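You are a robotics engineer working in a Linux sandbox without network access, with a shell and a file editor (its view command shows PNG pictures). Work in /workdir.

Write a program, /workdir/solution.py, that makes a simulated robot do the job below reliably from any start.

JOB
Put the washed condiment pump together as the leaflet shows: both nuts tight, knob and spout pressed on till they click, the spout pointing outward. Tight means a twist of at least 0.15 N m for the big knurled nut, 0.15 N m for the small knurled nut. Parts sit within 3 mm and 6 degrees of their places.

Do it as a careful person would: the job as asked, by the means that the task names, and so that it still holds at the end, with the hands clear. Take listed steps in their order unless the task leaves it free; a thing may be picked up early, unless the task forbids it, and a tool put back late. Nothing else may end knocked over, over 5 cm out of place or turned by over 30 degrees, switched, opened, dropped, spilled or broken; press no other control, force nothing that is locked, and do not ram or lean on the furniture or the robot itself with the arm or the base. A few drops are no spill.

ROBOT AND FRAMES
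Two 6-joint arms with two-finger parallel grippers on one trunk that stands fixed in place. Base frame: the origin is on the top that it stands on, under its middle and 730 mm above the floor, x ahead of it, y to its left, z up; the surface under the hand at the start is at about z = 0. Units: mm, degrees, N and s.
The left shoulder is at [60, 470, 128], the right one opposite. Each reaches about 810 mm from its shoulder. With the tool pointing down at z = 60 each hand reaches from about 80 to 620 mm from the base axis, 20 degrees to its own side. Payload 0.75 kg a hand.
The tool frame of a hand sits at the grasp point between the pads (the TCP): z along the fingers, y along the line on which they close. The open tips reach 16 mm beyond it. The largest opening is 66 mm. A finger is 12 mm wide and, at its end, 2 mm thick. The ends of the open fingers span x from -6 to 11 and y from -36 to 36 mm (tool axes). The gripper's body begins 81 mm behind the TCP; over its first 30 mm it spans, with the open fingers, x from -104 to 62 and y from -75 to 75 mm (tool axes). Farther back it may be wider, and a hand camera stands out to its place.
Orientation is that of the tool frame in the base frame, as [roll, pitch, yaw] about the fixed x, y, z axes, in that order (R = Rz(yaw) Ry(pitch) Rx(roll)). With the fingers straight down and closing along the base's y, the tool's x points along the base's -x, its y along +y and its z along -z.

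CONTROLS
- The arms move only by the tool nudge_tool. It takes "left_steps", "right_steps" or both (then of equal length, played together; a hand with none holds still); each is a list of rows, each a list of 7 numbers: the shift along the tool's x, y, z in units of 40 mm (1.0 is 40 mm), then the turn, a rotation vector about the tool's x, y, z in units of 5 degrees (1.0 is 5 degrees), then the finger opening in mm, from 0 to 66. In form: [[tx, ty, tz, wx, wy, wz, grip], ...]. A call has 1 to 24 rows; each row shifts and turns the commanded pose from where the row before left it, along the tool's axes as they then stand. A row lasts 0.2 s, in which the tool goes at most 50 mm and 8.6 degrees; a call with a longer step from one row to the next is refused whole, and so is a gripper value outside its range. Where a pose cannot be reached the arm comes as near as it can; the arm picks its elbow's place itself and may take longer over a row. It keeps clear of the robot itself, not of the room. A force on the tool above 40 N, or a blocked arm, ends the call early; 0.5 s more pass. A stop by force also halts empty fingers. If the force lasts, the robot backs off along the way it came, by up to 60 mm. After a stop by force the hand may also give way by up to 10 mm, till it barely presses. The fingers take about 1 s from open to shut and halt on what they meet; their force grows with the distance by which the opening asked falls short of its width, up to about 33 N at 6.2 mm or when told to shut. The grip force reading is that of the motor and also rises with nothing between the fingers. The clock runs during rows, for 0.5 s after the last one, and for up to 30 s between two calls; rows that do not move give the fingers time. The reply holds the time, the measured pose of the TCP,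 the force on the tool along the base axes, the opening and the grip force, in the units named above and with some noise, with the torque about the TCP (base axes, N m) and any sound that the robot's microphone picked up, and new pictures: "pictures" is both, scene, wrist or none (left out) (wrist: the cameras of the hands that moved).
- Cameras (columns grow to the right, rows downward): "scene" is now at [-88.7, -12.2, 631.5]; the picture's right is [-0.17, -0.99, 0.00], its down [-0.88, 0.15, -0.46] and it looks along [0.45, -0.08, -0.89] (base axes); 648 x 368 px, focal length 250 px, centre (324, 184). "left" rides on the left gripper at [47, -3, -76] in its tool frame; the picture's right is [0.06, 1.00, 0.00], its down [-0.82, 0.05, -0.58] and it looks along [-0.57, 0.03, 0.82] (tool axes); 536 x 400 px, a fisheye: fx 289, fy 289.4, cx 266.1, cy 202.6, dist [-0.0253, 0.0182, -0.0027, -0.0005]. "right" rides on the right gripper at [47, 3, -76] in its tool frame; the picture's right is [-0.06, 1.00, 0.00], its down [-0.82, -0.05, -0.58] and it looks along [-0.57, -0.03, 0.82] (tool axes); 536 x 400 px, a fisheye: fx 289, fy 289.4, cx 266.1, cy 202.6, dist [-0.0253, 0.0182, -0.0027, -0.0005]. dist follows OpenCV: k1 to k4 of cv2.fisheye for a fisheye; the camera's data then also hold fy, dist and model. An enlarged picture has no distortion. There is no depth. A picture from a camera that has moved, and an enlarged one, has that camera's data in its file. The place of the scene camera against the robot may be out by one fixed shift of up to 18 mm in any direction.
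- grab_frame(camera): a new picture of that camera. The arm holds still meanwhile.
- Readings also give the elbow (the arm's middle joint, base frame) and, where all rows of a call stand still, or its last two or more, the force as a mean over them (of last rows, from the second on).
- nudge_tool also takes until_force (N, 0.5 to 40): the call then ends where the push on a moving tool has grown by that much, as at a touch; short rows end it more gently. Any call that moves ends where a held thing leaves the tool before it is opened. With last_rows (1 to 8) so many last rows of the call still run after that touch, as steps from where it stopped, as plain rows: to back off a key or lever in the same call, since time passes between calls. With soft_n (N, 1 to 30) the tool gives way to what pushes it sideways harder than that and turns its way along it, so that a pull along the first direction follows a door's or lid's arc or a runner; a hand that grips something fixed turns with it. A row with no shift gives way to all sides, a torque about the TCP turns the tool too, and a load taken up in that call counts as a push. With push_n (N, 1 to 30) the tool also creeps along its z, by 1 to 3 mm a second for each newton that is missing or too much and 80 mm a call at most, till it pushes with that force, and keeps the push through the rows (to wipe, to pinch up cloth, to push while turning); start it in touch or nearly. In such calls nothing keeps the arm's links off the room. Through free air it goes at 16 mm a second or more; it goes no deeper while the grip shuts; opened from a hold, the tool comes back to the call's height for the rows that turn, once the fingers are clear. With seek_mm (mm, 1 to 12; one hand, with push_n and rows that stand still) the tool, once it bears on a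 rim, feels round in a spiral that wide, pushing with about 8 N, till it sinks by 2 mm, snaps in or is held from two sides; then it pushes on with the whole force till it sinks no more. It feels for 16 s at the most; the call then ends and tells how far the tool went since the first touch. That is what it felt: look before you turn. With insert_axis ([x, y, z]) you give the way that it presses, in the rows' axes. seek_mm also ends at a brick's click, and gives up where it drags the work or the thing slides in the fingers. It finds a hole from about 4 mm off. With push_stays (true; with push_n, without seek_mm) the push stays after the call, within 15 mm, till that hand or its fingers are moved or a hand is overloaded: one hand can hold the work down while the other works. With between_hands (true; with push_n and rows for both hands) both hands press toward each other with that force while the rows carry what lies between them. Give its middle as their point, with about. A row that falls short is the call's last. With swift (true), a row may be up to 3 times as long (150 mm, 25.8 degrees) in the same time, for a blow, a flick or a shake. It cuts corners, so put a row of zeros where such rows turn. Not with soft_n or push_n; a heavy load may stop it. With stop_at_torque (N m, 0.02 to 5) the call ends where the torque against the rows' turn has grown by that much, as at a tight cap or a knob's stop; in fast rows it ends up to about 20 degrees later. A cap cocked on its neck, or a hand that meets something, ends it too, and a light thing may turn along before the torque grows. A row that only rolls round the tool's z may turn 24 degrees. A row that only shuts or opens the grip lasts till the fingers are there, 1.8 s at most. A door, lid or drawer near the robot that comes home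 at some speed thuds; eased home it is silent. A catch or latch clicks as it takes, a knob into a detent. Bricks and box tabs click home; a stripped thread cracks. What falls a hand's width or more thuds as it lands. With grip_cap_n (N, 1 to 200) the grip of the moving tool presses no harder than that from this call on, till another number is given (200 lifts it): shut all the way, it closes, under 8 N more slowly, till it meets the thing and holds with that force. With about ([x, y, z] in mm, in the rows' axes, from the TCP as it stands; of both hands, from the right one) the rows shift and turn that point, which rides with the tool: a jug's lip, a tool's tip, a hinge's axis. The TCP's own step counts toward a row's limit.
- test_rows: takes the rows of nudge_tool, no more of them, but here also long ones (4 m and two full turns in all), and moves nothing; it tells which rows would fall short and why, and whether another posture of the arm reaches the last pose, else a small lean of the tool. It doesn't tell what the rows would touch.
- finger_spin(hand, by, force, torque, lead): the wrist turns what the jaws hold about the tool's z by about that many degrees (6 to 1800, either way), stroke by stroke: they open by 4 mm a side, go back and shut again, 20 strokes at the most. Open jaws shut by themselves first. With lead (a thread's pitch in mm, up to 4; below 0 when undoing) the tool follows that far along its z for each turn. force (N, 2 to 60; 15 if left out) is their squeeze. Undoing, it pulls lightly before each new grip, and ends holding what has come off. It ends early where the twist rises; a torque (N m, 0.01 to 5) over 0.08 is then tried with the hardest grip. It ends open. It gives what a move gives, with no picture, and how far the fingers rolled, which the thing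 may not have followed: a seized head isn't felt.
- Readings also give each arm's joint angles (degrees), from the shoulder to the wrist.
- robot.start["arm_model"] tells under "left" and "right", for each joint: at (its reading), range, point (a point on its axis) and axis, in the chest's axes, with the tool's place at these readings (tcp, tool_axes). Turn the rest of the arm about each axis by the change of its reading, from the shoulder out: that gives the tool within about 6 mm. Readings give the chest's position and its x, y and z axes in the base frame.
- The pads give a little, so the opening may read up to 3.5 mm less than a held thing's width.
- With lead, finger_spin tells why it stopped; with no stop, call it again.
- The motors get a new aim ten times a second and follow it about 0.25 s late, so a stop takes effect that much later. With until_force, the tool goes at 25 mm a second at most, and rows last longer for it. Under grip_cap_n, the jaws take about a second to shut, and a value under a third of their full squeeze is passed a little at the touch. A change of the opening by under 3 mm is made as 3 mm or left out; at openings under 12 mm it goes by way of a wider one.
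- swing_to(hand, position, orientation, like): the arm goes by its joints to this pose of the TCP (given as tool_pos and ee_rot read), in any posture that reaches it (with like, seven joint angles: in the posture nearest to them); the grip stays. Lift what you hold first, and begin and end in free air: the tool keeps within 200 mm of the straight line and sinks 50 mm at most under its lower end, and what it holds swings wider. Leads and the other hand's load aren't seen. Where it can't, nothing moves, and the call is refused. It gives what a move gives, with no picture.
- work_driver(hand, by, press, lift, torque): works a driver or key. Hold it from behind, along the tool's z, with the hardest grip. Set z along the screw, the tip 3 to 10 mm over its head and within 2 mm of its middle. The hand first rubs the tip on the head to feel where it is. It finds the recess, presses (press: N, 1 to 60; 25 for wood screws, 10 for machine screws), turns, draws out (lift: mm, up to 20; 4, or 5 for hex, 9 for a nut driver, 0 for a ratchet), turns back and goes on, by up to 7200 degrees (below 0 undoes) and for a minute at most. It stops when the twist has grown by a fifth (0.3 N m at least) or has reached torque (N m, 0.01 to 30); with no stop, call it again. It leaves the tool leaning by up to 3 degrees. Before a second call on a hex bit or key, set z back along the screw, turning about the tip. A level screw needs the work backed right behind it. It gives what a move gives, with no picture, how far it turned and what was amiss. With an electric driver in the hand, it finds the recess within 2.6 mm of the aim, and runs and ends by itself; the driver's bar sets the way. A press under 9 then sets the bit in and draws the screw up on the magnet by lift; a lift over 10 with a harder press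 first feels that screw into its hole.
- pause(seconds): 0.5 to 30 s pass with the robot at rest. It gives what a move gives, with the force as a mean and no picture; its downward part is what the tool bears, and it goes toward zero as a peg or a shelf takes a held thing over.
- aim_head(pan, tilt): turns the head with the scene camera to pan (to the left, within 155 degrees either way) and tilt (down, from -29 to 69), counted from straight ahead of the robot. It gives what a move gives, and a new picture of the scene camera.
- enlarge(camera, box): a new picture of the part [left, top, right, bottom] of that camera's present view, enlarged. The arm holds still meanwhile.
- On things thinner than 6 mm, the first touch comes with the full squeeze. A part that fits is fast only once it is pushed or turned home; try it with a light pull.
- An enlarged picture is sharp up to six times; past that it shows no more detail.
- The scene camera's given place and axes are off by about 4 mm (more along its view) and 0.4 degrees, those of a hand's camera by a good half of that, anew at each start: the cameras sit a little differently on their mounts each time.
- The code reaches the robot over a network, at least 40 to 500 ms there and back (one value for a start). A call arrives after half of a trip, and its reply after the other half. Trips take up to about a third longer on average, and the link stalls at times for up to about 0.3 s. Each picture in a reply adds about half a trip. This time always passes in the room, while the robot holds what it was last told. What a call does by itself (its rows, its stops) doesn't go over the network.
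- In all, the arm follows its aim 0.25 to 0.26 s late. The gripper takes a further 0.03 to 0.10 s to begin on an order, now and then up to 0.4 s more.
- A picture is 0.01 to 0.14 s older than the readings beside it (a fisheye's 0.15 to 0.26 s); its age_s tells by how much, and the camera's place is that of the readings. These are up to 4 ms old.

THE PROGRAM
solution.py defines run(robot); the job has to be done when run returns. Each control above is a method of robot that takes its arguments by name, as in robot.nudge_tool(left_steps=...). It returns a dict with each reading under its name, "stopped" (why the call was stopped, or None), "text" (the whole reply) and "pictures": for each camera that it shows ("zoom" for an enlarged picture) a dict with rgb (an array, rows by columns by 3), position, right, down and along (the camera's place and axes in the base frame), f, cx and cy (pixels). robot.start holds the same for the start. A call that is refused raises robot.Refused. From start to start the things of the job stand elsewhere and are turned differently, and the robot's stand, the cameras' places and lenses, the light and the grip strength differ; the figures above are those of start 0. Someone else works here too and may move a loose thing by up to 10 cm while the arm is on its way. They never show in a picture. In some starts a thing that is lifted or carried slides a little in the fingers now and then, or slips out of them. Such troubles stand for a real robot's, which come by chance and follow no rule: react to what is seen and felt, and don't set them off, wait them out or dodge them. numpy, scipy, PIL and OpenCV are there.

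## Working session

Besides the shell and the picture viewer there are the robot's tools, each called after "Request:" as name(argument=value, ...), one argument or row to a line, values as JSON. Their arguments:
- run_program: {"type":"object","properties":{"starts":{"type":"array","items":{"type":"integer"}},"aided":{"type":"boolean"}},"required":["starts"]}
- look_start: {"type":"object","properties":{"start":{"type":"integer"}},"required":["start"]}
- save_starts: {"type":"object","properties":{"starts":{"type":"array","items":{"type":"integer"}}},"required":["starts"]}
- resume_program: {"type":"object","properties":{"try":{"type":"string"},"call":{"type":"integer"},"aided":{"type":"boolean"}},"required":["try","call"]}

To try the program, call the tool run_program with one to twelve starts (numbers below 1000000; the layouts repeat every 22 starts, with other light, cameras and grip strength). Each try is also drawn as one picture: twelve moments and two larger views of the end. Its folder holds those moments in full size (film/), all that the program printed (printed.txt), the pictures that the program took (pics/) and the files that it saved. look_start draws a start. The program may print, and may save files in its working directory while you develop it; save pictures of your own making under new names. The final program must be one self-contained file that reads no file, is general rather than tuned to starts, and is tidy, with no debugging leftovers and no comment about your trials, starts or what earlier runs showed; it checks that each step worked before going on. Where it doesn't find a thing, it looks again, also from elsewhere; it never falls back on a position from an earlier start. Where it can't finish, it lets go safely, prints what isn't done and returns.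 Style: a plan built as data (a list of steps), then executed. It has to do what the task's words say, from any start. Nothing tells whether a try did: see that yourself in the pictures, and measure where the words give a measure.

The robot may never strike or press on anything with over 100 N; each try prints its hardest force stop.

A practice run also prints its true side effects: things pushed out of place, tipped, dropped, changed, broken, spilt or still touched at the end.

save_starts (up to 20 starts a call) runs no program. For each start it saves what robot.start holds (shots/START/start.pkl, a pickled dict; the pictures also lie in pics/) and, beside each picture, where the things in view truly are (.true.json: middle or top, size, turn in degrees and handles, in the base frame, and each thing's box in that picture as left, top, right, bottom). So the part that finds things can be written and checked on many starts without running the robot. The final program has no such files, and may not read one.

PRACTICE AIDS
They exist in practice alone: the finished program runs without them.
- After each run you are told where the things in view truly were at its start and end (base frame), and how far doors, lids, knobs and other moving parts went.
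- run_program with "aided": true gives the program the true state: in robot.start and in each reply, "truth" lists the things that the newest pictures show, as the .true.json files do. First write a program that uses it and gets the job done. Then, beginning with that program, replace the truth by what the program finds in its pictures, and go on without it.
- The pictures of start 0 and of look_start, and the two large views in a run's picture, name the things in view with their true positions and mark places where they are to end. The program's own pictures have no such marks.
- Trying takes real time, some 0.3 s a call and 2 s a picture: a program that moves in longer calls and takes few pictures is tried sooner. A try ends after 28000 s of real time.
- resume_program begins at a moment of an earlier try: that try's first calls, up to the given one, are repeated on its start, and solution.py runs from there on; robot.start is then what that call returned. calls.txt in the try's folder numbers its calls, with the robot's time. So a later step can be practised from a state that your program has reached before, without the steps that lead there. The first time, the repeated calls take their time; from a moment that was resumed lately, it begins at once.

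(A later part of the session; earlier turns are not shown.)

```bash
cd /workdir; cat src/65_grasps.py src/45_parts.py; cat dev/trace.py dev/off.py dev/dbg.py dev/show.sh
```

```text
# ---------------------------------------------------------------------------
# Choosing grasps and routes.
# ---------------------------------------------------------------------------

Grip = namedtuple("Grip", "width heights spins tilts lean")
Grip.__doc__ = """How a part is held: across this width, at one of these heights on its axis (the first
is best), turned by one of the spins round that axis and tilted about the jaws' line, best by lean."""
ROUND, WIDE, ANY = tuple(range(0, 360, 15)), tuple(range(-60, 61, 10)), tuple(range(-180, 180, 10))
GRIPS = {
    "inlet ball": Grip(19, (10.5, 12), ROUND, WIDE, 10),
    "outlet ball": Grip(14, (9, 10), ROUND, WIDE, 10),
    "spring": Grip(28, (48, 42, 53), ROUND, WIDE, 15),
    "plunger": Grip(11.8, (72, 82, 62, 50, 38, 30), ROUND, WIDE, 15),
    "cover plate": Grip(58, (4, 8), (0, 180), WIDE, 0),
    "big nut": Grip(47, (11, 14, 7), ROUND, ANY, 15),
    "small nut": Grip(33, (9.5, 11.5), ROUND, WIDE, 15),
    "spout": Grip(29, (20, 14, 26, 9), ROUND + (82, 98, 262, 278), ANY, 15),
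    "first collar": Grip(24, (10, 12), ROUND, WIDE, 15),
    "second collar": Grip(24, (10, 12), ROUND, WIDE, 15),
    "knob": Grip(37.6, (19, 22), ROUND, ANY, 15),
}
UNSYMMETRIC = ("cover plate", "spout")
REVERSIBLE = ("spring", "small nut", "first collar", "second collar", "cover plate")
BITE = 6.0
BACK_OFF = 55.0
RELAY = 5.5
Choice = namedtuple("Choice", "cost arm thing grasp opening goal")
NO_CHOICE = Choice(np.inf, None, None, None, None, None)


def cheapest(choices):
    return min([NO_CHOICE, *choices], key=lambda choice: choice.cost)


def jaw_opening(name, gap):
    return int(min(GRIPS[name].width + 2 * gap, WIDEST))


@functools.lru_cache(maxsize=None)
def grasps(name):
    """The tool's poses in the part's frame, by height, tilt and spin, and what each costs."""
    grip, cloud = GRIPS[name], KINDS[name].thing.cloud
    jutting = cloud[np.hypot(*cloud[:, :2].T) > grip.width / 2 + 2] if name in ("spout", "plunger") else cloud[:0]
    poses = np.zeros((len(grip.heights), len(grip.tilts), len(grip.spins), 4, 4))
    costs = np.zeros(poses.shape[:3])
    for i, j, k in np.ndindex(costs.shape):
        R = turn(Z * grip.spins[k]) @ turn(Y * -grip.tilts[j]) @ DOWN
        T = poses[i, j, k] = frame(grip.heights[i] * Z - R @ (PAD + (TIP - BITE) * Z), R)
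        room = min(hand_room(T, jaw_opening(name, gap), jutting) for gap in (0, 4, 8))
        costs[i, j, k] = 0.7 * i + (min(abs(grip.tilts[j] - grip.lean), 70) / 25) ** 2 + cramp(room + 1)
    return poses, costs


def cramp(room):
    """The cost of having so few mm to spare."""
    return np.where(room < 0, np.inf, np.clip(1 - room / 6, 0, 1) ** 2 * 3)


def strain(q):
    """The cost of postures: a stretched elbow, a straight wrist and a rolled forearm serve badly."""
    cost = (np.maximum(75 - q[..., 2], 0) / 15) ** 2 + (np.maximum(40 - q[..., 4], 0) / 12) ** 2 \
        + (q[..., 3] / 70) ** 2 + (np.maximum(np.abs(q[..., 5]) - 130, 0) / 30) ** 2
    return np.nan_to_num(cost, nan=np.inf, posinf=np.inf)


def backed(T, mm):
    return T @ frame(-mm * Z)


def rate(arm, thing, bench, gap, rise=25.0, beads=None, lenience=0.0):
    """What each grasp of a thing costs where it is. Without beads, only the floor is heeded."""
    poses, costs = grasps(thing.name)
    poses, opening = thing.T @ poses, jaw_opening(thing.name, gap)
    lifted = frame(rise * Z) @ poses
    q = arm.postures(poses)
    costs = costs + np.maximum(strain(q), 0.5 * strain(arm.postures(lifted)))
    costs[~np.isfinite(strain(arm.postures(backed(poses, 30))))] = np.inf
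    costs += cramp((np.min([arm.own_room(T) for T in (poses, lifted, backed(poses, 40))], axis=0) + 6) / 6 + lenience)
    viable = np.isfinite(costs)
    costs[viable] += cramp(2 * floor_room(poses[viable], opening, bench) + lenience)
    if beads is not None:
        tree = cKDTree(beads)
        near = beads[norm(beads - thing.middle, axis=1) < 330]
        for index in zip(*np.nonzero(np.isfinite(costs))):
            rooms = [hand_room(T[index], opening, near) for T in (poses, lifted)] + [forearm_room(arm, q[index], tree)]
            costs[index] += cramp(min(rooms) + lenience)
    return costs


def best_pair(name, here, there):
    """The cheapest grasp that serves in two places: its cost, its index, and its spin's index there."""
    spins = np.broadcast_to(np.arange(here.shape[2]), here.shape)
    if name not in UNSYMMETRIC:
        there, spins = there.min(2, keepdims=True), np.broadcast_to(there.argmin(2)[..., None], here.shape)
    total = here + there - np.nan_to_num(grasps(name)[1], posinf=0)
    index = np.unravel_index(np.argmin(total), total.shape)
    return total[index], index, spins[index]


def ends(thing):
    """The thing, and the same turned over where that makes no difference."""
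    flip = about(thing.centre, turn(X * 180))
    return [thing] + [thing.at(thing.T @ flip)] * (thing.name in REVERSIBLE)


class Planner:
    """spent: the tool's poses in which the present part has been taken to no avail."""

    def __init__(self, arms, bench):
        self.arms, self.bench, self.spent = arms, bench, []

    def picks(self, arm, thing):
        """Ways to take a thing up: (thing, opening, costs of its grasps)."""
        beads, found = self.bench.beads(thing.name), []
        for end in ends(thing):
            poses = end.T @ grasps(thing.name)[0]
            way = np.minimum(np.nan_to_num(np.abs(arm.postures(poses) - arm.q)[..., 3:].sum(-1)) / 30, 1.5)
            again = sum(norm((poses - T)[..., :3, :] * (1, 1, 1, 0.01), axis=(-2, -1)) < 0.8 for T in self.spent)
            for gap, extra in ((8, 0), (4, 1.5)):
                costs = rate(arm, end, self.bench, gap, beads=beads) + extra + way + 2 * again
                found.append((end, jaw_opening(thing.name, gap), costs))
        return [pick for pick in found if np.isfinite(pick[2]).any()]

    @staticmethod
    def choose(arm, picks, goal, there, extra=0.0):
        choices = []
        for thing, opening, here in picks:
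            cost, index, spin = best_pair(thing.name, here, there)
            poses = grasps(thing.name)[0]
            spun = goal.T @ poses[(*index[:2], spin)] @ inverse(poses[index])
            choices.append(Choice(cost + extra, arm, thing, poses[index], opening, spun))
        return cheapest(choices)

    def free_spots(self, name):
        """Places on the table with room all round, that both arms reach."""
        spots = np.array(list(itertools.product(range(120, 330, 30), range(-330, 100, 30), [0])), float)
        beads = np.concatenate([self.bench.beads(name)] + [self.bench.things[board].beads() for board in BOARDS
                                                           if board in self.bench.things])
        room = cKDTree(beads[beads[:, 2] < 140, :2]).query(spots[:, :2])[0]
        reach = norm((spots - self.arms[0].chain.shoulder)[:, :2], axis=1)
        merit = np.minimum(room, 110) - 0.25 * np.abs(reach - 430)
        spots, merit, chosen = spots[room > 60], merit[room > 60], []
        for spot in spots[np.argsort(-merit)]:
            if all(norm(spot - other) > 70 for other in chosen):
                chosen.append(spot)
        return chosen[:4]

    def rests(self, thing):
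        return [resting(thing, R, spot) for spot in self.free_spots(thing.name) for R in KINDS[thing.name].steady]

    def relay(self, name, picks, at_seat, beads):
        """The best way to set a part down elsewhere, from where it can go on to its seat."""
        main, rests = self.arms[0], self.rests(self.bench.things[name])
        tables = [rate(main, rest, self.bench, 6) + RELAY + angle_between(rest.axis, Z) / 60 for rest in rests]
        onward = [best_pair(name, table, at_seat)[0] for table in tables]
        by_way = np.min([at_seat + np.inf] + [table + cost for table, cost in zip(tables, onward)], axis=0)
        onward = [min(cost, best_pair(name, table, by_way)[0]) for table, cost in zip(tables, onward)]

        def transfer(arm, rest, cost, beads=None):
            if beads is not None and np.isfinite(cost):
                cost = max(cost, min(best_pair(name, rate(main, rest, self.bench, 6, beads=beads), there)[0] + RELAY
                                     for there in (at_seat, by_way)))
            return self.choose(arm, picks[arm], rest, rate(arm, rest, self.bench, 6, beads=beads), cost)

        ways = [(arm, *pair) for arm in picks for pair in zip(rests, onward) if picks[arm] and np.isfinite(pair[1])]
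        ways.sort(key=lambda way: transfer(*way).cost)
        return cheapest(transfer(*way, beads) for way in ways[:6])

    def carry(self, arm, goals, gap, rise=25.0):
        """The best way to bring what an arm holds to one of some poses."""
        name, beads = arm.held.name, self.bench.beads()
        poses, costs = grasps(name)
        apart = norm((poses - inverse(arm.held.T))[..., :3, :] * (1, 1, 1, 0.03), axis=(-2, -1)) + 9 * np.isinf(costs)
        picks = [(arm.load, jaw_opening(name, gap), np.where(apart == apart.min(), costs, np.inf))]

        def to(goal, beads=None):
            return self.choose(arm, picks, goal, rate(arm, goal, self.bench, gap, rise, beads, 3.0))

        goals = sorted((arm.held.at(goal) for goal in goals), key=lambda goal: to(goal).cost)
        return cheapest(to(goal, beads) for goal in goals[:4])

    def plan(self, name, seat, rise):
        """How to take a part up so as to bring it to its seat, or first to a better place on the table.
        Returns the choice and whether its goal is the seat."""
        main, thing, beads = self.arms[0], self.bench.things[name], self.bench.beads(name)
        at_seat = rate(main, thing.at(seat), self.bench, 4, rise, beads)
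        picks = {main: self.picks(main, thing)}
        choice = direct = self.choose(main, picks[main], thing.at(seat), at_seat)
        if direct.cost > 2 * RELAY:
            picks.update({arm: self.picks(arm, thing) for arm in self.arms[1:]})
            choice = cheapest([direct, self.relay(name, picks, at_seat, beads)])
        if choice.cost == np.inf:
            raise Setback(f"there is no room to take hold of the {name}")
        return choice, choice is direct

    def easiest(self, arm, poses, spare):
        """Of some poses of the tool, the one that the arm takes most easily, with so many mm to spare."""
        beads, poses = self.bench.beads(), np.array(poses)
        q = arm.postures(poses)
        costs = strain(q) + np.nan_to_num(np.abs(q - arm.q).sum(-1)) / 100
        costs += cramp(np.array([hand_room(T, round(arm.grip), beads) for T in poses]) - spare)
        costs += cramp(arm.own_room(poses) / 4)
        if costs.min() == np.inf:
            raise Setback("the arm does not reach there")
        return poses[np.argmin(costs)]

    def route(self, arm, goal):
        """Joint angles along a way to a posture that keeps the hand and its load clear of everything."""
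        beads = self.bench.beads()
        tree = cKDTree(beads)

        def room(q):
            T = arm.pose_at(q)
            rooms = [hand_room(T, round(arm.grip if arm.held is None else arm.width), beads),
                     floor_room(T, round(WIDEST), self.bench), forearm_room(arm, q, tree), arm.own_room(T) + 5]
            if arm.held is not None:
                load = arm.held.moved(T).beads()
                rooms += [tree.query(load)[0].min() - 4, (load[:, 2] - self.bench.floor(load)).min()]
            return min(rooms)

        begin, ways = arm.q, []
        needs = [(arm.pose_at(q)[:3, 3], room(q)) for q in (begin, goal)]
        for rise, fold in sorted(itertools.product((0, 5, 10, 16, 24, 34), (0, 12, 25)), key=sum):
            offset = vec(0, -rise - fold, fold, 0, 0, 0)
            corners = [begin, begin + offset, goal + offset, goal] if rise + fold else [begin, goal]
            if arm.chain.room(np.array(corners)).min() < 1:
                continue
            fine = [q for a, b in zip(corners, corners[1:]) for q in arm.sweep(a, b, 12.0)]
            slack = min(room(q) - min(25, *(spare - 1 + 0.2 * norm(arm.pose_at(q)[:3, 3] - end) for end, spare in needs))
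                        for q in fine)
            path = [q for a, b in zip(corners, corners[1:]) for q in arm.sweep(a, b)]
            if slack > -10 and arm.may_follow(path):
                ways.append((slack, path))
                if slack >= 0:
                    break
        if not ways:
            raise Setback("there is no clear way for the arm")
        return max(ways, key=lambda way: way[0])[1]


def resting(thing, R, spot):
    """The thing in this rotation, lying on the level of a spot with its middle over it."""
    middle = R @ thing.centre
    return thing.at(frame(spot - (*middle[:2], (thing.cloud @ R.T)[:, 2].min()), R))
# ---------------------------------------------------------------------------
# The pump's parts and what stands round them. A part's origin is the middle of
# its foot as it sits in the pump; the spout and the riser point along x.
# ---------------------------------------------------------------------------

BARREL, RISER = vec(-33, 0, 0), vec(37, 0, 0)


def fillet(radius, height, size, top):
    """The profile of a rounded rim."""
    angles = np.radians((90, 60, 30, 0) if top else (0, 30, 60, 90))
    return [(radius - size + size * np.sin(a), height + (-size if top else size) * (1 - np.cos(a))) for a in angles]


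def spout_shapes():
    path = [(13.5, 0, 28.3), (47, 0, 32.6), (52, 0, 30), (63.6, 0, 15.2)]
    cap = Lathe([(14.5, 0), *fillet(14.5, 36, 2.5, True)], rings=[(11.3, 0, -1)])
    return [cap] + [pipe(a, b, 5.4, rims=(False, b is path[-1])) for a, b in zip(path, path[1:])]


def rests(*ways):
    """Rotations in which a thing may lie: each way is (spin, pitch, yaws)."""
    return [turn(Z * yaw) @ turn(Y * pitch) @ turn(Z * spin) for spin, pitch, yaws in ways for yaw in yaws]


def every(degrees, span=360):
    return range(0, span, degrees)


STANDING, INVERTED = (0, 0, [0]), (0, 180, [0])
Kind = namedtuple("Kind", "thing tone rests leaning steady")


def kind(name, shapes, tone, ways, leaning=(), steady=(STANDING,)):
    """ways: how the thing may lie on the flat; leaning: how on a board's edge; steady: how it may be set down."""
    return name, Kind(Thing(name, shapes), tone, rests(*ways), rests(*leaning), rests(*steady))


COLLAR = [drum(12, 0, 15, rings=[(6.3, 15, 1), (6.3, 0, -1)])], "yellow", [STANDING, (0, 90, every(30, 180))], \
    [(0, 26, every(45))]
LEAFLET = [Slab(np.array(oblong(300, 420)) - (150, 0), -3, 0)], "white", [(0, 119.5, range(-42, 43, 3))]
KINDS = dict([
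    kind("body", [Slab(oblong(134.4, 74.5, 18), 0, 17.8),
                  drum(20.9, 17.8, 85, place=frame(BARREL)),
                  drum(18, 85, 107, rings=[(15.3, 107, 1)], place=frame(BARREL)),
                  drum(13.9, 17.8, 85, place=frame(RISER)),
                  drum(11, 85, 128, rings=[(7.6, 128, 1)], place=frame(RISER))], None, [(0, 0, every(10))]),
    kind("cover plate", [Slab(oblong(148, 58), 0, 8, holes=[(BARREL[0], 0, 18.9), (RISER[0], 0, 11.8)])],
         "black", [(0, 0, every(6))], steady=[(0, 0, every(45))]),
    kind("inlet ball", [Ball(9.5)], "white", [STANDING]),
    kind("outlet ball", [Ball(7)], "red", [STANDING]),
    kind("first collar", *COLLAR),
    kind("second collar", *COLLAR),
    kind("knob", [Lathe(fillet(18.8, 12.2, 2.7, False) + fillet(18.8, 26, 2.7, True)),
                  drum(10.8, 0, 12.2, rings=[(6.1, 0, -1)], rims=(True, False))], "black",
         [STANDING, INVERTED, (0, 90, every(20)), (0, 58, every(30))], [(0, 22, every(60))],
         [STANDING, (0, 90, every(45))]),
    kind("big nut", [drum(23.5, 0, 21, rings=[(6.3, 21, 1), (18.4, 0, -1)])], None,
         [STANDING, INVERTED, (0, 90, every(30))], [(0, 13, every(60))], [STANDING, (0, 90, every(45))]),
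    kind("small nut", [drum(16.5, 0, 14, rings=[(11.4, 14, 1), (11.4, 0, -1)])], None,
         [STANDING, (0, 90, every(30, 180))], [(0, 18, every(60))]),
    kind("plunger", [Lathe([(14, 0), (14.9, 1), (14.9, 16.3)], rings=[(14.9, 6, 0), (14.9, 9.6, 0)]),
                     Lathe([(5.9, 16.3), (5.9, 96.5), (4.9, 97.5)])], "white",
         [STANDING, (0, 96.3, every(10))], steady=[STANDING, (0, 96.3, every(45))]),
    kind("spout", spout_shapes(), None,
         [(0, 0, every(20)), (0, 178, every(12)), (82, 90, every(12)), (-82, 90, every(12))],
         [(side * spin, pitch, every(12)) for side in (1, -1) for spin, pitch in ((86, 76), (86, 108), (97, 90))],
         [(82, 90, every(45)), (-82, 90, every(45)), (0, 178, every(45))]),
    kind("spring", [Coil(12.85, 1.1, np.interp(np.arange(199) / 22, (0.75, 8.25), (1.15, 56.85)), 22)], None,
         [(0, 0, every(45)), (0, 90, every(12)), (180, 90, every(12, 180))], steady=[STANDING, (0, 90, every(45))]),
    kind("peg board", [Slab(oblong(169, 219), 0, 8),
                       drum(10.3, 8, 32.5, place=frame((-40, 75.3, 0))),
                       drum(9.3, 8, 25, place=frame((-45, 0.3, 0))),
                       drum(20.1, 8, 19.7, rings=[(15.9, 19.7, 1)], place=frame((40, 5.4, 0))),
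                       drum(11, 8, 10.5, rings=[(7, 10.5, 1)], place=frame((-45, -70, 0))),
                       drum(8.8, 8, 10, rings=[(5, 10, 1)], place=frame((40, -70, 0)))], "blue", [(0, 0, every(3))]),
    kind("drying board", [Slab(oblong(189, 229), 0, 8)]
         + [Slab(np.array(oblong(8, 68)) + (x, 74), 8, 20) for x in (-60, 60)], "blue", [(0, 0, every(3))]),
    kind("first leaflet", *LEAFLET),
    kind("second leaflet", *LEAFLET),
])
BOARDS, LEAFLETS = ("peg board", "drying board"), ("first leaflet", "second leaflet")
PARTS = [name for name in KINDS if name not in BOARDS + LEAFLETS]

POLE = Thing("trunk", [pipe((0, 0, 30), (-150, 0, 560), 30)])
FOOT = Thing("trunk foot", [drum(50.3, 0, 32.6, rims=(False, True))], frame((1.8, 0.3, 0)))
ARM_PLATE = Thing("arm plate", [Slab([111.3 * heading(22.5 + 45 * k)[:2] for k in range(8)], 0, 6)])
ARM_TURRET = Thing("arm turret", [drum(72, 6, 80), block((-300, -85), (-70, 70), (0, 60))])
STAND = [FOOT] + [ARM_PLATE.at(frame((60, y, 0))) for y in (470, -470)]
ARM_BASE = Thing("arm base", [drum(105, 0, 6), drum(72, 6, 80)], STAND[2].T)
UPRIGHTS = [POLE] + [ARM_TURRET.at(plate.T) for plate in STAND[1:]]
import inspect
def trace(cls,name,after):
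    f=getattr(cls,name)
    def g(self,*a,**k):
        try: r=f(self,*a,**k)
        except Setback as e:
            if not hasattr(e,'logged'): e.logged=1; log('SETBACK in',name,e)
            raise
        after(self,r,*a,**k); return r
    setattr(cls,name,g)
def caller(n=2): return sys._getframe(n).f_code.co_name
_refit=refit
def refit(thing,view,pivot,doubt,hiders,anew=False):
    r=_refit(thing,view,pivot,doubt,hiders,anew); who=caller()
    if who=='moved':
        if caller(3)!='see_load': return r
        who='see_load'
    if who=='see_fitted' and thing.name=='cover plate' and caller(3)=='see_pump': return r
    log(' ',who,thing.name,'%.2f'%r[1],difference(r[0].T,thing.T),snap(view,[[r[0]],[h for h in hiders if h.name=='fingers']],who+'_'+thing.name,hiders,r[1]<.6))
    return r
_sight=sight
def sight(things,view,pivot,doubt,hiders=(),rolls=(0,)):
    F=_sight(things,view,pivot,doubt,hiders,rolls); who=caller()
    if who=='see_pump':
        log('  pump %.2f'%F.share,F.count,difference(F.move@frame(pivot),frame(pivot)),snap(view,[[t.moved(F.move) for t in things],list(hiders)],'pump',hiders,F.share<.55 or caller(3)=='is_down_the_bore'))
    if who=='calibrate':
        log('  cal %.2f'%F.share,F.count,difference(inverse(F.move)@view.T,view.T),snap(view,[[t.moved(F.move) for t in things],hiders],'cal',hiders) if F.share<.55 else '')
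    return F
_find=Search.find
def find(self,kinds,sure):
    t=time.process_time(); r=_find(self,kinds,sure); self.explain; out=[]
    for x in r: out.append('%s%s %s tilt %.0f a%.2f'%(x.name,'',x.middle.round(0),angle_between(x.axis,Z),self.view.agreement([x],self.hiders+self.bench.others(x.name,*BOARDS))))
    log('FIND',[k.thing.name for k in kinds] if len(kinds)<4 else len(kinds),sure,'%.0fs'%(time.process_time()-t),'->','; '.join(out),snap(self.view,[r,self.bench.others(*[x.name for x in r])],'find',self.hiders,len(r)<len(kinds)<4) if len(kinds)!=8 else ''); return r
Search.find=find
trace(Arm,'inch',lambda self,r,T,point=PAD,*a,**k: log('    inch miss',apply(self.tool,point)-apply(T,point),difference(self.tool,T)[3:],'F',self.reading('ft_force')))
trace(Arm,'glide',lambda self,r,T,*a,**k: log('    glide miss',difference(self.tool,T),'F',self.reading('ft_force')))
trace(Arm,'set_grip',lambda self,r,o,**k: log('    grip',o,self.width,self.reading('gripper_force')))
trace(Arm,'roll',lambda self,r,d,*a,**k: log('    roll %.0f'%d,r,'j6 %.1f'%self.q[5],self.reading('moment'),self.reading('ft_force')))
trace(Arm,'bear_down',lambda self,r,q,n: log('    bear',n,difference(self.tool,self.pose_at(q)),self.reading('ft_force')))
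trace(Hands,'move',lambda self,r,arm,T,*a: log('go',arm.side,arm.q.round(0),'miss',difference(arm.tool,T),'lag',arm.lag))
trace(Hands,'look_in',lambda self,r,arm,entry,*k: log('OFFSET',self.offset(arm,entry),'lean %.1f'%angle_between(arm.load.axis,Z)))
trace(Hands,'withdraw',lambda self,r,arm: log('WITHDRAWN',arm.side,arm.held and arm.held.name))
trace(Hands,'set_aside',lambda self,r,arm: log('SET ASIDE'))
trace(Job,'misfit',lambda self,r,name,h: log('MISFIT',name,r,'body',self.bench.things['body'].T[:2,3],'%.1f'%bearing(self.bench.things['body'].T[:3,0])))
def _plan(self,r,name,*a): c,d=r; log('PLAN',name,'direct' if d else 'relay',c.arm.side,'cost %.1f'%c.cost,'open',c.opening,'tilt',np.degrees(np.arctan2(c.grasp[2,0],-c.grasp[2,2])).round(),c.arm.postures(c.thing.T@c.grasp).round(0),c.arm.postures(c.goal@c.grasp).round(0),c.thing.middle.round(0),c.goal[:3,3].round(0))
trace(Planner,'plan',_plan)
TRIES=5
trace(Eyes,'see_load',lambda self,r,arm,*a,**k: log('    held',apply(arm.held.T,arm.held.centre)))
trace(Arm,'may_follow',lambda self,r,p: r or log('FALLS SHORT',p[-1].round(0),'%.0f'%self.own_room(self.chain.pose(p[-1]))))
_print=print
def print(*a,**k):
    if 'file' not in k: log('PRINT',*a)
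    _print(*a,**k)
_carry=Job.carry_out
def carry_out(self,step):
    k=PLAN.index(step); save(k,self); import resource; log('STEP',k,step.words,'robot %.0f s'%self.link.now['time_s'],'cpu %.0f'%time.process_time(),'MB',resource.getrusage(0).ru_maxrss//1024)
    try: _carry(self,step)
    except (Setback,Impasse): raise
    except Exception:
        import traceback; log('CRASH',traceback.format_exc()); raise
Job.carry_out=carry_out
trace(Job,'recover',lambda self,r,keep: save('r%d'%NCALL[0],self))

def save(tag,J):
    pk=lambda t: None if t is None else (t.name,t.T,t.doubt); H=J.hands; B=J.bench
    d=dict(arms=[{k:(pk(v) if k=='held' else v) for k,v in a.__dict__.items() if k!='link'} for a in H.arms],things=[pk(t) for t in B.others()],doubted=B.doubted,head=H.eyes.head,
           fitted=B.fitted,clutter=B.clutter,cal=[H.arms.index(a) for a in H.calibrated],n=NCALL[0],now={k:v for k,v in H.link.now.items() if k not in('pictures','truth')},snaps=(J.link.snaps,J.snaps_before))
    for a in d['arms']:
        a['chain']=a['chain'].__dict__; a['lens']=dict(a['lens'].__dict__,image=None,emphasis=None)
    pickle.dump(d,open('state_%s.pkl'%tag,'wb'))
def restore(robot,path):
    d=pickle.load(open('/workdir/runs/'+path,'rb')); NCALL[0]=d['n']
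    def mk(t):
        if t is None: return None
        x=KINDS[t[0]].thing.at(frame(t[1][:3,3],Rotation.from_matrix(t[1][:3,:3]).as_matrix())); x.doubt=t[2]; return x
    link=Link(robot); link.now={**d['now'],**robot.start}; B=Bench(); B.things={t[0]:mk(t) for t in d['things']}; B.fitted=d['fitted']; B.clutter=d['clutter']; B.doubted=d['doubted']
    H=Hands.__new__(Hands); H.link=link; H.bench=B; H.arms=[]
    for a in d['arms']:
        A=Arm.__new__(Arm); A.__dict__=dict(a,link=link); A.chain=Chain.__new__(Chain); A.chain.__dict__=a['chain']; A.lens=View.__new__(View); A.lens.__dict__=a['lens']
        A.held=mk(a['held']); H.arms.append(A)
    H.main=H.arms[0]; H.eyes=Eyes(link,B); H.eyes.head=d['head']; H.planner=Planner(H.arms,B); H.calibrated=[H.arms[i] for i in d['cal']]
    J=Job.__new__(Job); J.link=link; J.bench=B; J.hands=H; J.arm=H.main; J.eyes=H.eyes; J.planner=H.planner; link.snaps,J.snaps_before=d['snaps']
    return J
def resume(robot,folder,tag,first,last=99):
    J=restore(robot,'%s/state_%s.pkl'%(folder,tag))
    for step in PLAN[first:last+1]:
        try: J.carry_out(step)
        except Impasse as e: log('IMPASSE',e); J.give_up(); return
from lib import *
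import types
NCALL=[0]
_t=open('/workdir/dev/trace.py').read()
exec(_t[_t.index('def restore'):_t.index('def resume')],globals())
def offline(path):
    return restore(types.SimpleNamespace(start={}),path)
def lv(folder,k):
    d,groups,hid=pickle.load(open(f'/workdir/runs/{folder}/d{k:03d}.pkl','rb'))
    V=View.__new__(View); V.__dict__=d; V.image=d['image'].astype(np.float32)/256; V.emphasis=np.ones(V.image.shape[:2],np.float32)
    mk=lambda n,T,o=None: (jaws(o) if n=='fingers' else KINDS[n].thing).at(T)
    return V,[[mk(*t) for t in g if t[0] in KINDS] for g in groups],[mk(*t) for t in hid if t[0] in KINDS or t[0]=='fingers']
def out(*ims): Image.fromarray(np.hstack(ims)).save('/workdir/pics/a.png')
import pickle, time, sys, os
from PIL import Image
np.set_printoptions(precision=2,suppress=True,linewidth=200)
LOG=open('log.txt','a'); T0=time.time(); NCALL=[0]; NPIC=[0]
def log(*a): print('[%d %.0fs]'%(NCALL[0],time.time()-T0),*a,file=LOG,flush=True)
_call=Link.__call__
def _logged(self,control,**k):
    r=_call(self,control,**k); NCALL[0]+=1
    if r.get('stopped'): log('STOPPED',control,r['stopped'])
    for line in r['text'].split('\n'):
        if not line.startswith(('left','right','chest','head pan','time_s')) and 'times; it has' not in line and line.strip(): log('TEXT',control,line)
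    return r
Link.__call__=_logged
def snap(view,groups,tag,hiders=(),keep=True):
    im=np.clip(view.image,0,255).astype(np.uint8).copy()
    for things,color in zip(groups,[(255,0,255),(0,255,0),(255,255,0)]):
        if not things: continue
        for p in view.outline(things,[h for h in hiders if h not in things],6.0)[1]:
            cv2.circle(im,(int(p[0]*16),int(p[1]*16)),14,color,-1,cv2.LINE_AA,4)
    NPIC[0]+=1; name='d%03d_%s.jpg'%(NPIC[0],tag.replace(' ','_')); Image.fromarray(im).save(name,quality=88)
    if not keep: return name
    d=dict(view.__dict__,fields={},emphasis=None); d['image']=np.clip(view.image*256,0,65535).astype(np.uint16)
    pickle.dump((d,[[(t.name,t.T) for t in g] for g in groups],[(t.name,t.T,getattr(t,'opening',None)) for t in hiders]),open(name[:4]+'.pkl','wb')); return name

_jaws=jaws
def jaws(o):
    t=_jaws(o); t.opening=o; return t
#!/bin/bash
# show.sh 046 1 [extra -v regex]   (quiet lines dropped unless V=1)
F='inch miss|    held|TEXT|  cal 0.[5-9]|  pump 0.[5-9]|see_load.* 0.[7-9]|close_look.* 0.[7-9]|see_fitted plunger'
[ -n "$V" ] && F=zzzz
grep -v 'grab_frame taken' /workdir/runs/$1_start$2/log.txt | grep -vE "$F|${3:-zzzz}" | sed -E 's/ +/ /g; s/\[ /[/g; s/ \]/]/g; s/^\[([0-9]+) [0-9]+s\]/\1/; s/_[a-z_]*\.jpg//' | cut -c1-${W:-170}
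```

```bash
cd /workdir; cat src/10_geom.py src/20_shapes.py
```

```text
import contextlib
import copy
import functools
import itertools
from collections import namedtuple

import cv2
import numpy as np
from scipy import ndimage
from scipy.linalg import block_diag
from scipy.spatial import ConvexHull, cKDTree
from scipy.spatial.transform import Rotation


class Setback(Exception):
    """A try went wrong; the message says how."""


class Impasse(Exception):
    """The job cannot go on; the message says why."""


# ---------------------------------------------------------------------------
# Geometry. Lengths are in mm, angles in degrees, poses are 4 x 4 matrices.
# ---------------------------------------------------------------------------

X, Y, Z = np.eye(3)
norm, inverse = np.linalg.norm, np.linalg.inv


def vec(*values):
    return np.array(values, float)


def unit(v):
    return v / np.maximum(norm(v, axis=-1, keepdims=True), 1e-12)


def turn(rotvec):
    return Rotation.from_rotvec(np.radians(rotvec)).as_matrix()


def rotvec_of(R):
    return np.degrees(Rotation.from_matrix(R).as_rotvec())


def angle_between(a, b):
    return np.degrees(np.arctan2(norm(np.cross(a, b)), np.dot(a, b)))


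def turn_onto(a, b):
    """The shortest rotation that takes direction a to direction b."""
    return turn(unit(np.cross(a, b)) * angle_between(a, b))


def heading(degrees):
    return vec(np.cos(np.radians(degrees)), np.sin(np.radians(degrees)), 0)


def bearing(v):
    return np.degrees(np.arctan2(v[1], v[0]))


def wrap(degrees):
    return (degrees + 180) % 360 - 180


def frame(p=(0, 0, 0), R=None):
    T = np.eye(4)
    T[:3, 3] = p
    if R is not None:
        T[:3, :3] = R
    return T


def apply(T, points):
    return np.asarray(points, float) @ T[:3, :3].T + T[:3, 3]


def shifted(T, v):
    return frame(T[:3, 3] + v, T[:3, :3])


def about(pivot, R):
    """The motion that turns space by R round a point."""
    return frame(pivot - R @ pivot, R)


def motion(x, pivot):
    """The motion given by a shift x[:3] and a rotation vector x[3:] round a point."""
    return shifted(about(pivot, turn(x[3:])), x[:3])


def difference(A, B):
    """Shift and rotation vector, in base axes, that take pose B to pose A."""
    return np.r_[A[:3, 3] - B[:3, 3], rotvec_of(A[:3, :3] @ B[:3, :3].T)]


def between(A, B, share):
    d = difference(B, A) * share
    return frame(A[:3, 3] + d[:3], turn(d[3:]) @ A[:3, :3])


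def spread(*sigmas):
    return np.diag(np.square(np.array(sigmas, float)))


# ---------------------------------------------------------------------------
# Shapes. Each tells which of its edges an eye sees and which points it hides.
# ---------------------------------------------------------------------------

SKIN = 0.2


@functools.lru_cache(maxsize=None)
def spokes(count):
    a = np.arange(count) * 2 * np.pi / count
    c, s, o = np.cos(a), np.sin(a), np.zeros(count)
    return np.c_[c, s, o], np.c_[-s, c, o]


def circle(radius, step):
    """Directions outward and along a circle, about a step apart on it."""
    return spokes(int(min(max(2 * np.pi * radius / step, 10), 120)))


def segment(a, b, step):
    count = min(max(round(norm(b - a) / step), 1), 60)
    share = (np.arange(count)[:, None] + 0.5) / count
    return a + share * (b - a), np.tile(unit(b - a), (count, 1))


def joined(pieces):
    if not pieces:
        return np.zeros((0, 3)), np.zeros((0, 3))
    return tuple(np.concatenate(column) for column in zip(*pieces))


def clipped(normals, offsets, points, eye):
    """The stretch of each line of sight that lies inside a set of half-spaces."""
    height = points @ normals.T - offsets
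    rate = (eye - points) @ normals.T
    rate = np.where(np.abs(rate) < 1e-9, 1e-9, rate)
    t = -height / rate
    return np.where(rate < 0, t, 0).max(1, initial=0), np.where(rate > 0, t, 1).min(1, initial=1)


class Lathe:
    """A convex turned solid. profile: (radius, height) from the foot up; rings:
    (radius, height, facing) of further circles on its top (1), foot (-1) or side (0)."""

    def __init__(self, profile, rings=(), place=None, rims=(True, True)):
        self.profile = np.array(profile, float)
        self.rings, self.rims = rings, rims
        self.place = np.eye(4) if place is None else place
        self.back = inverse(self.place)
        d = np.diff(self.profile, axis=0)
        self.faces = np.vstack([(0, -1), unit(np.c_[d[:, 1], -d[:, 0]]), (0, 1)])
        self.radius = self.profile[:, 0].max()
        self.low, self.high = self.profile[0, 1], self.profile[-1, 1]

    def edges(self, eye, step):
        eye = apply(self.back, eye)
        pieces = []
        last = len(self.profile) - 1
        for i, (r, z) in enumerate(self.profile):
            if (i == 0 and not self.rims[0]) or (i == last and not self.rims[1]):
                continue
            out, along = circle(r, step)
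            pair = self.faces[i:i + 2]
            front = np.outer(out @ eye - r, pair[:, 0]) + (eye[2] - z) * pair[:, 1] > 0
            sharp = pair[0] @ pair[1] < 0.8
            seen = front.any(1) if sharp else front[:, 0] != front[:, 1]
            pieces.append(((out * r + z * Z)[seen], along[seen]))
        for (r0, z0), (r1, z1), (nr, nz) in zip(self.profile, self.profile[1:], self.faces[1:]):
            cosine = (r0 - nz * (eye[2] - z0) / max(nr, 1e-6)) / max(np.hypot(*eye[:2]), 1e-6)
            if abs(cosine) < 1 and np.hypot(r1 - r0, z1 - z0) > 0.4 * step:
                for side in (1, -1):
                    out = heading(bearing(eye) + side * np.degrees(np.arccos(cosine)))
                    pieces.append(segment(out * r0 + z0 * Z, out * r1 + z1 * Z, step))
        for r, z, facing in self.rings:
            out, along = circle(r, step)
            seen = np.full(len(out), (eye[2] - z) * facing > 0) if facing else out @ eye > r
            pieces.append(((out * r + z * Z)[seen], along[seen]))
        points, tangents = joined(pieces)
        return apply(self.place, points), tangents @ self.place[:3, :3].T

    def hides(self, points, eye, grow=0.0):
        points, eye = apply(self.back, points), apply(self.back, eye)
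        grow -= SKIN
        t0, t1 = clipped(np.array([Z, -Z]), vec(self.high + grow, grow - self.low), points, eye)
        p, d = points[:, :2], (eye - points)[:, :2]
        a = np.maximum((d * d).sum(1), 1e-9)
        b = (p * d).sum(1)
        disc = b * b - a * ((p * p).sum(1) - (self.radius + grow) ** 2)
        root = np.sqrt(np.maximum(disc, 0))
        return (disc > 0) & (np.maximum(t0, (-b - root) / a) < np.minimum(t1, (-b + root) / a))

    def beads(self):
        """Points that stand for the solid's surface in clearance tests."""
        heights = np.linspace(self.low, self.high, int((self.high - self.low) / 7) + 2)
        ring = circle(self.radius, 7)[0] * self.radius
        lids = [ring * share + z * Z for z in (self.low, self.high) for share in (0.5,) if self.radius > 10]
        return apply(self.place, np.concatenate([ring + z * Z for z in heights] + lids))


def drum(radius, low, high, **more):
    return Lathe([(radius, low), (radius, high)], **more)


def pipe(a, b, radius, **more):
    a, b = np.array(a, float), np.array(b, float)
    return drum(radius, 0, norm(b - a), place=frame(a, turn_onto(Z, b - a)), **more)


class Ball:
    def __init__(self, radius):
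        self.radius, self.centre = radius, radius * Z

    def edges(self, eye, step):
        d = eye - self.centre
        sine = self.radius / norm(d)
        out, along = circle(self.radius, step)
        R = turn_onto(Z, d)
        return self.centre + self.radius * (out * np.sqrt(1 - sine ** 2) + sine * Z) @ R.T, along @ R.T

    def hides(self, points, eye, grow=0.0):
        d = unit(eye - points)
        ahead = np.clip(((self.centre - points) * d).sum(1), 0, norm(eye - points, axis=1))
        return norm(points + ahead[:, None] * d - self.centre, axis=1) < self.radius + grow - SKIN

    def beads(self):
        return np.vstack([circle(self.radius, 7)[0] * self.radius + self.centre, 0 * Z, 2 * self.centre])


class Slab:
    """An upright prism on a convex outline (anticlockwise); holes: (x, y, radius)."""

    def __init__(self, outline, low, high, holes=()):
        self.corners = np.c_[np.array(outline, float), np.zeros(len(outline))]
        self.ends = np.roll(self.corners, -1, axis=0)
        self.sides = unit(np.cross(self.ends - self.corners, Z))
        self.low, self.high, self.holes = low, high, holes
        self.normals = np.vstack([self.sides, Z, -Z])
        self.offsets = np.r_[(self.sides * self.corners).sum(1), high, -low]

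    def edges(self, eye, step):
        pieces = []
        front = self.normals @ eye > self.offsets
        for z, face in ((self.high, front[-2]), (self.low, front[-1])):
            for a, b, side in zip(self.corners, self.ends, front):
                if face or side:
                    pieces.append(segment(a + z * Z, b + z * Z, step))
            for x, y, r in self.holes:
                out, along = circle(r, step)
                rim = out * r + (x, y, z)
                seen = ~self.hides(rim, eye)
                pieces.append((rim[seen], along[seen]))
        return joined(pieces)

    def hides(self, points, eye, grow=0.0):
        t0, t1 = clipped(self.normals, self.offsets + grow - SKIN, points, eye)
        hidden = t0 < t1
        for x, y, r in self.holes:
            off = [norm((points + t[:, None] * (eye - points))[:, :2] - (x, y), axis=1) for t in (t0, t1)]
            hidden &= np.maximum(*off) > r - grow + SKIN
        return hidden

    def covers(self, points, margin=0.0):
        """Whether points lie over or under the outline."""
        return (points @ self.sides.T < self.offsets[:-2] + margin).all(-1)

    def beads(self):
        rim = np.concatenate([segment(a, b, 7)[0] for a, b in zip(self.corners, self.ends)])
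        grid = np.array(list(itertools.product(*map(np.arange, rim.min(0)[:2], rim.max(0)[:2], (9, 9)), [0])))
        inner = grid[self.covers(grid, -3)]
        for x, y, r in self.holes:
            inner = inner[norm(inner - (x, y, 0), axis=1) > r]
        return np.concatenate([inner + self.high * Z, rim + self.high * Z, rim + self.low * Z])


class Hull:
    """The convex hull of some corners."""

    def __init__(self, corners):
        self.corners = np.array(corners, float)
        hull = ConvexHull(self.corners)
        self.normals, self.offsets = hull.equations[:, :3], -hull.equations[:, 3]
        self.creases = [(i, j, np.intersect1d(hull.simplices[i], hull.simplices[j]))
                        for i, row in enumerate(hull.neighbors) for j in row if i < j]

    def edges(self, eye, step):
        front = self.normals @ eye > self.offsets
        return joined([segment(*self.corners[ends], step) for i, j, ends in self.creases if front[i] != front[j]])

    def hides(self, points, eye, grow=0.0):
        t0, t1 = clipped(self.normals, self.offsets + grow - SKIN, points, eye)
        return t0 < t1

    def beads(self):
        return self.corners


def block(*spans):
    return Hull(list(itertools.product(*spans)))


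class Coil:
    """A round wire wound through the given heights, so many of them to a turn."""

    def __init__(self, radius, wire, heights, per_turn):
        self.wire, self.heights = wire, heights
        self.turns = np.arange(len(heights)) / per_turn
        self.path = np.c_[radius * np.cos(2 * np.pi * self.turns), radius * np.sin(2 * np.pi * self.turns), heights]
        self.along = unit(np.gradient(self.path, axis=0))
        self.envelope = drum(radius + wire, heights[0] - wire, heights[-1] + wire)

    def edges(self, eye, step):
        every = max(1, int(step / 1.5))
        path, along = (np.tile(values[::every], (2, 1)) for values in (self.path, self.along))
        way = eye - path
        points = path + self.wire * unit(np.cross(along, way)) * np.repeat((1, -1), len(path) // 2)[:, None]
        ahead = -2 * (path * way)[:, :2].sum(1) / np.maximum((way[:, :2] ** 2).sum(1), 1e-9)
        crossing = points + ahead[:, None] * way
        turns = (np.arctan2(crossing[:, 1], crossing[:, 0]) / (2 * np.pi) % 1)[:, None] + np.arange(self.turns[-1])
        gap = np.abs(np.interp(turns, self.turns, self.heights) - crossing[:, 2:]).min(1)
        seen = (ahead < 0) | (gap * norm(unit(way)[:, :2], axis=1) > self.wire)
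        return points[seen], along[seen]

    def hides(self, points, eye, grow=0.0):
        return self.envelope.hides(points, eye, grow)

    def beads(self):
        return self.envelope.beads()


def oblong(length, width, corner=0.0):
    outline = []
    for quarter, (sx, sy) in enumerate(((1, 1), (-1, 1), (-1, -1), (1, -1))):
        centre = vec(sx * (length / 2 - corner), sy * (width / 2 - corner))
        for a in np.linspace(0, 90, 6) if corner else (0,):
            outline.append(centre + corner * heading(90 * quarter + a)[:2])
    return outline


class Thing:
    """Shapes at a pose in the base frame. doubt is the pose's covariance round its middle."""

    def __init__(self, name, shapes, T=None):
        self.name, self.shapes = name, shapes
        self.T = np.eye(4) if T is None else T
        self.doubt = np.zeros((6, 6))
        self.cloud = np.concatenate([shape.beads() for shape in shapes])
        self.centre = (self.cloud.min(0) + self.cloud.max(0)) / 2
        self.radius = norm(self.cloud - self.centre, axis=1).max()

    @property
    def middle(self):
        return apply(self.T, self.centre)

    @property
    def axis(self):
        return self.T[:3, 2]

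    def at(self, T):
        other = copy.copy(self)
        other.T = T
        return other

    def named(self, name):
        other = copy.copy(self)
        other.name = name
        return other

    def moved(self, move):
        return self.at(move @ self.T)

    def beads(self):
        return apply(self.T, self.cloud)

    def edges(self, eye, step):
        eye = apply(inverse(self.T), eye)
        pieces = [shape.edges(eye, step) for shape in self.shapes]
        points, tangents = joined(pieces)
        if len(pieces) > 1:
            owner = np.repeat(np.arange(len(pieces)), [len(piece[0]) for piece in pieces])
            hidden = np.any([shape.hides(points, eye) & (owner != i) for i, shape in enumerate(self.shapes)], axis=0)
            points, tangents = points[~hidden], tangents[~hidden]
        return apply(self.T, points), tangents @ self.T[:3, :3].T

    def hides(self, points, eye, grow=0.0):
        hidden = norm(np.cross(self.middle - eye, unit(points - eye)), axis=1) < self.radius + grow + 2
        if hidden.any():
            back = inverse(self.T)
            points, eye = apply(back, points[hidden]), apply(back, eye)
            hidden[hidden] = np.any([shape.hides(points, eye, grow) for shape in self.shapes], axis=0)
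        return hidden

    def contains(self, points):
        back = inverse(self.T)
        points = apply(back, points)
        return np.any([shape.hides(points, points + 0.01, -1.0) for shape in self.shapes], axis=0)
```

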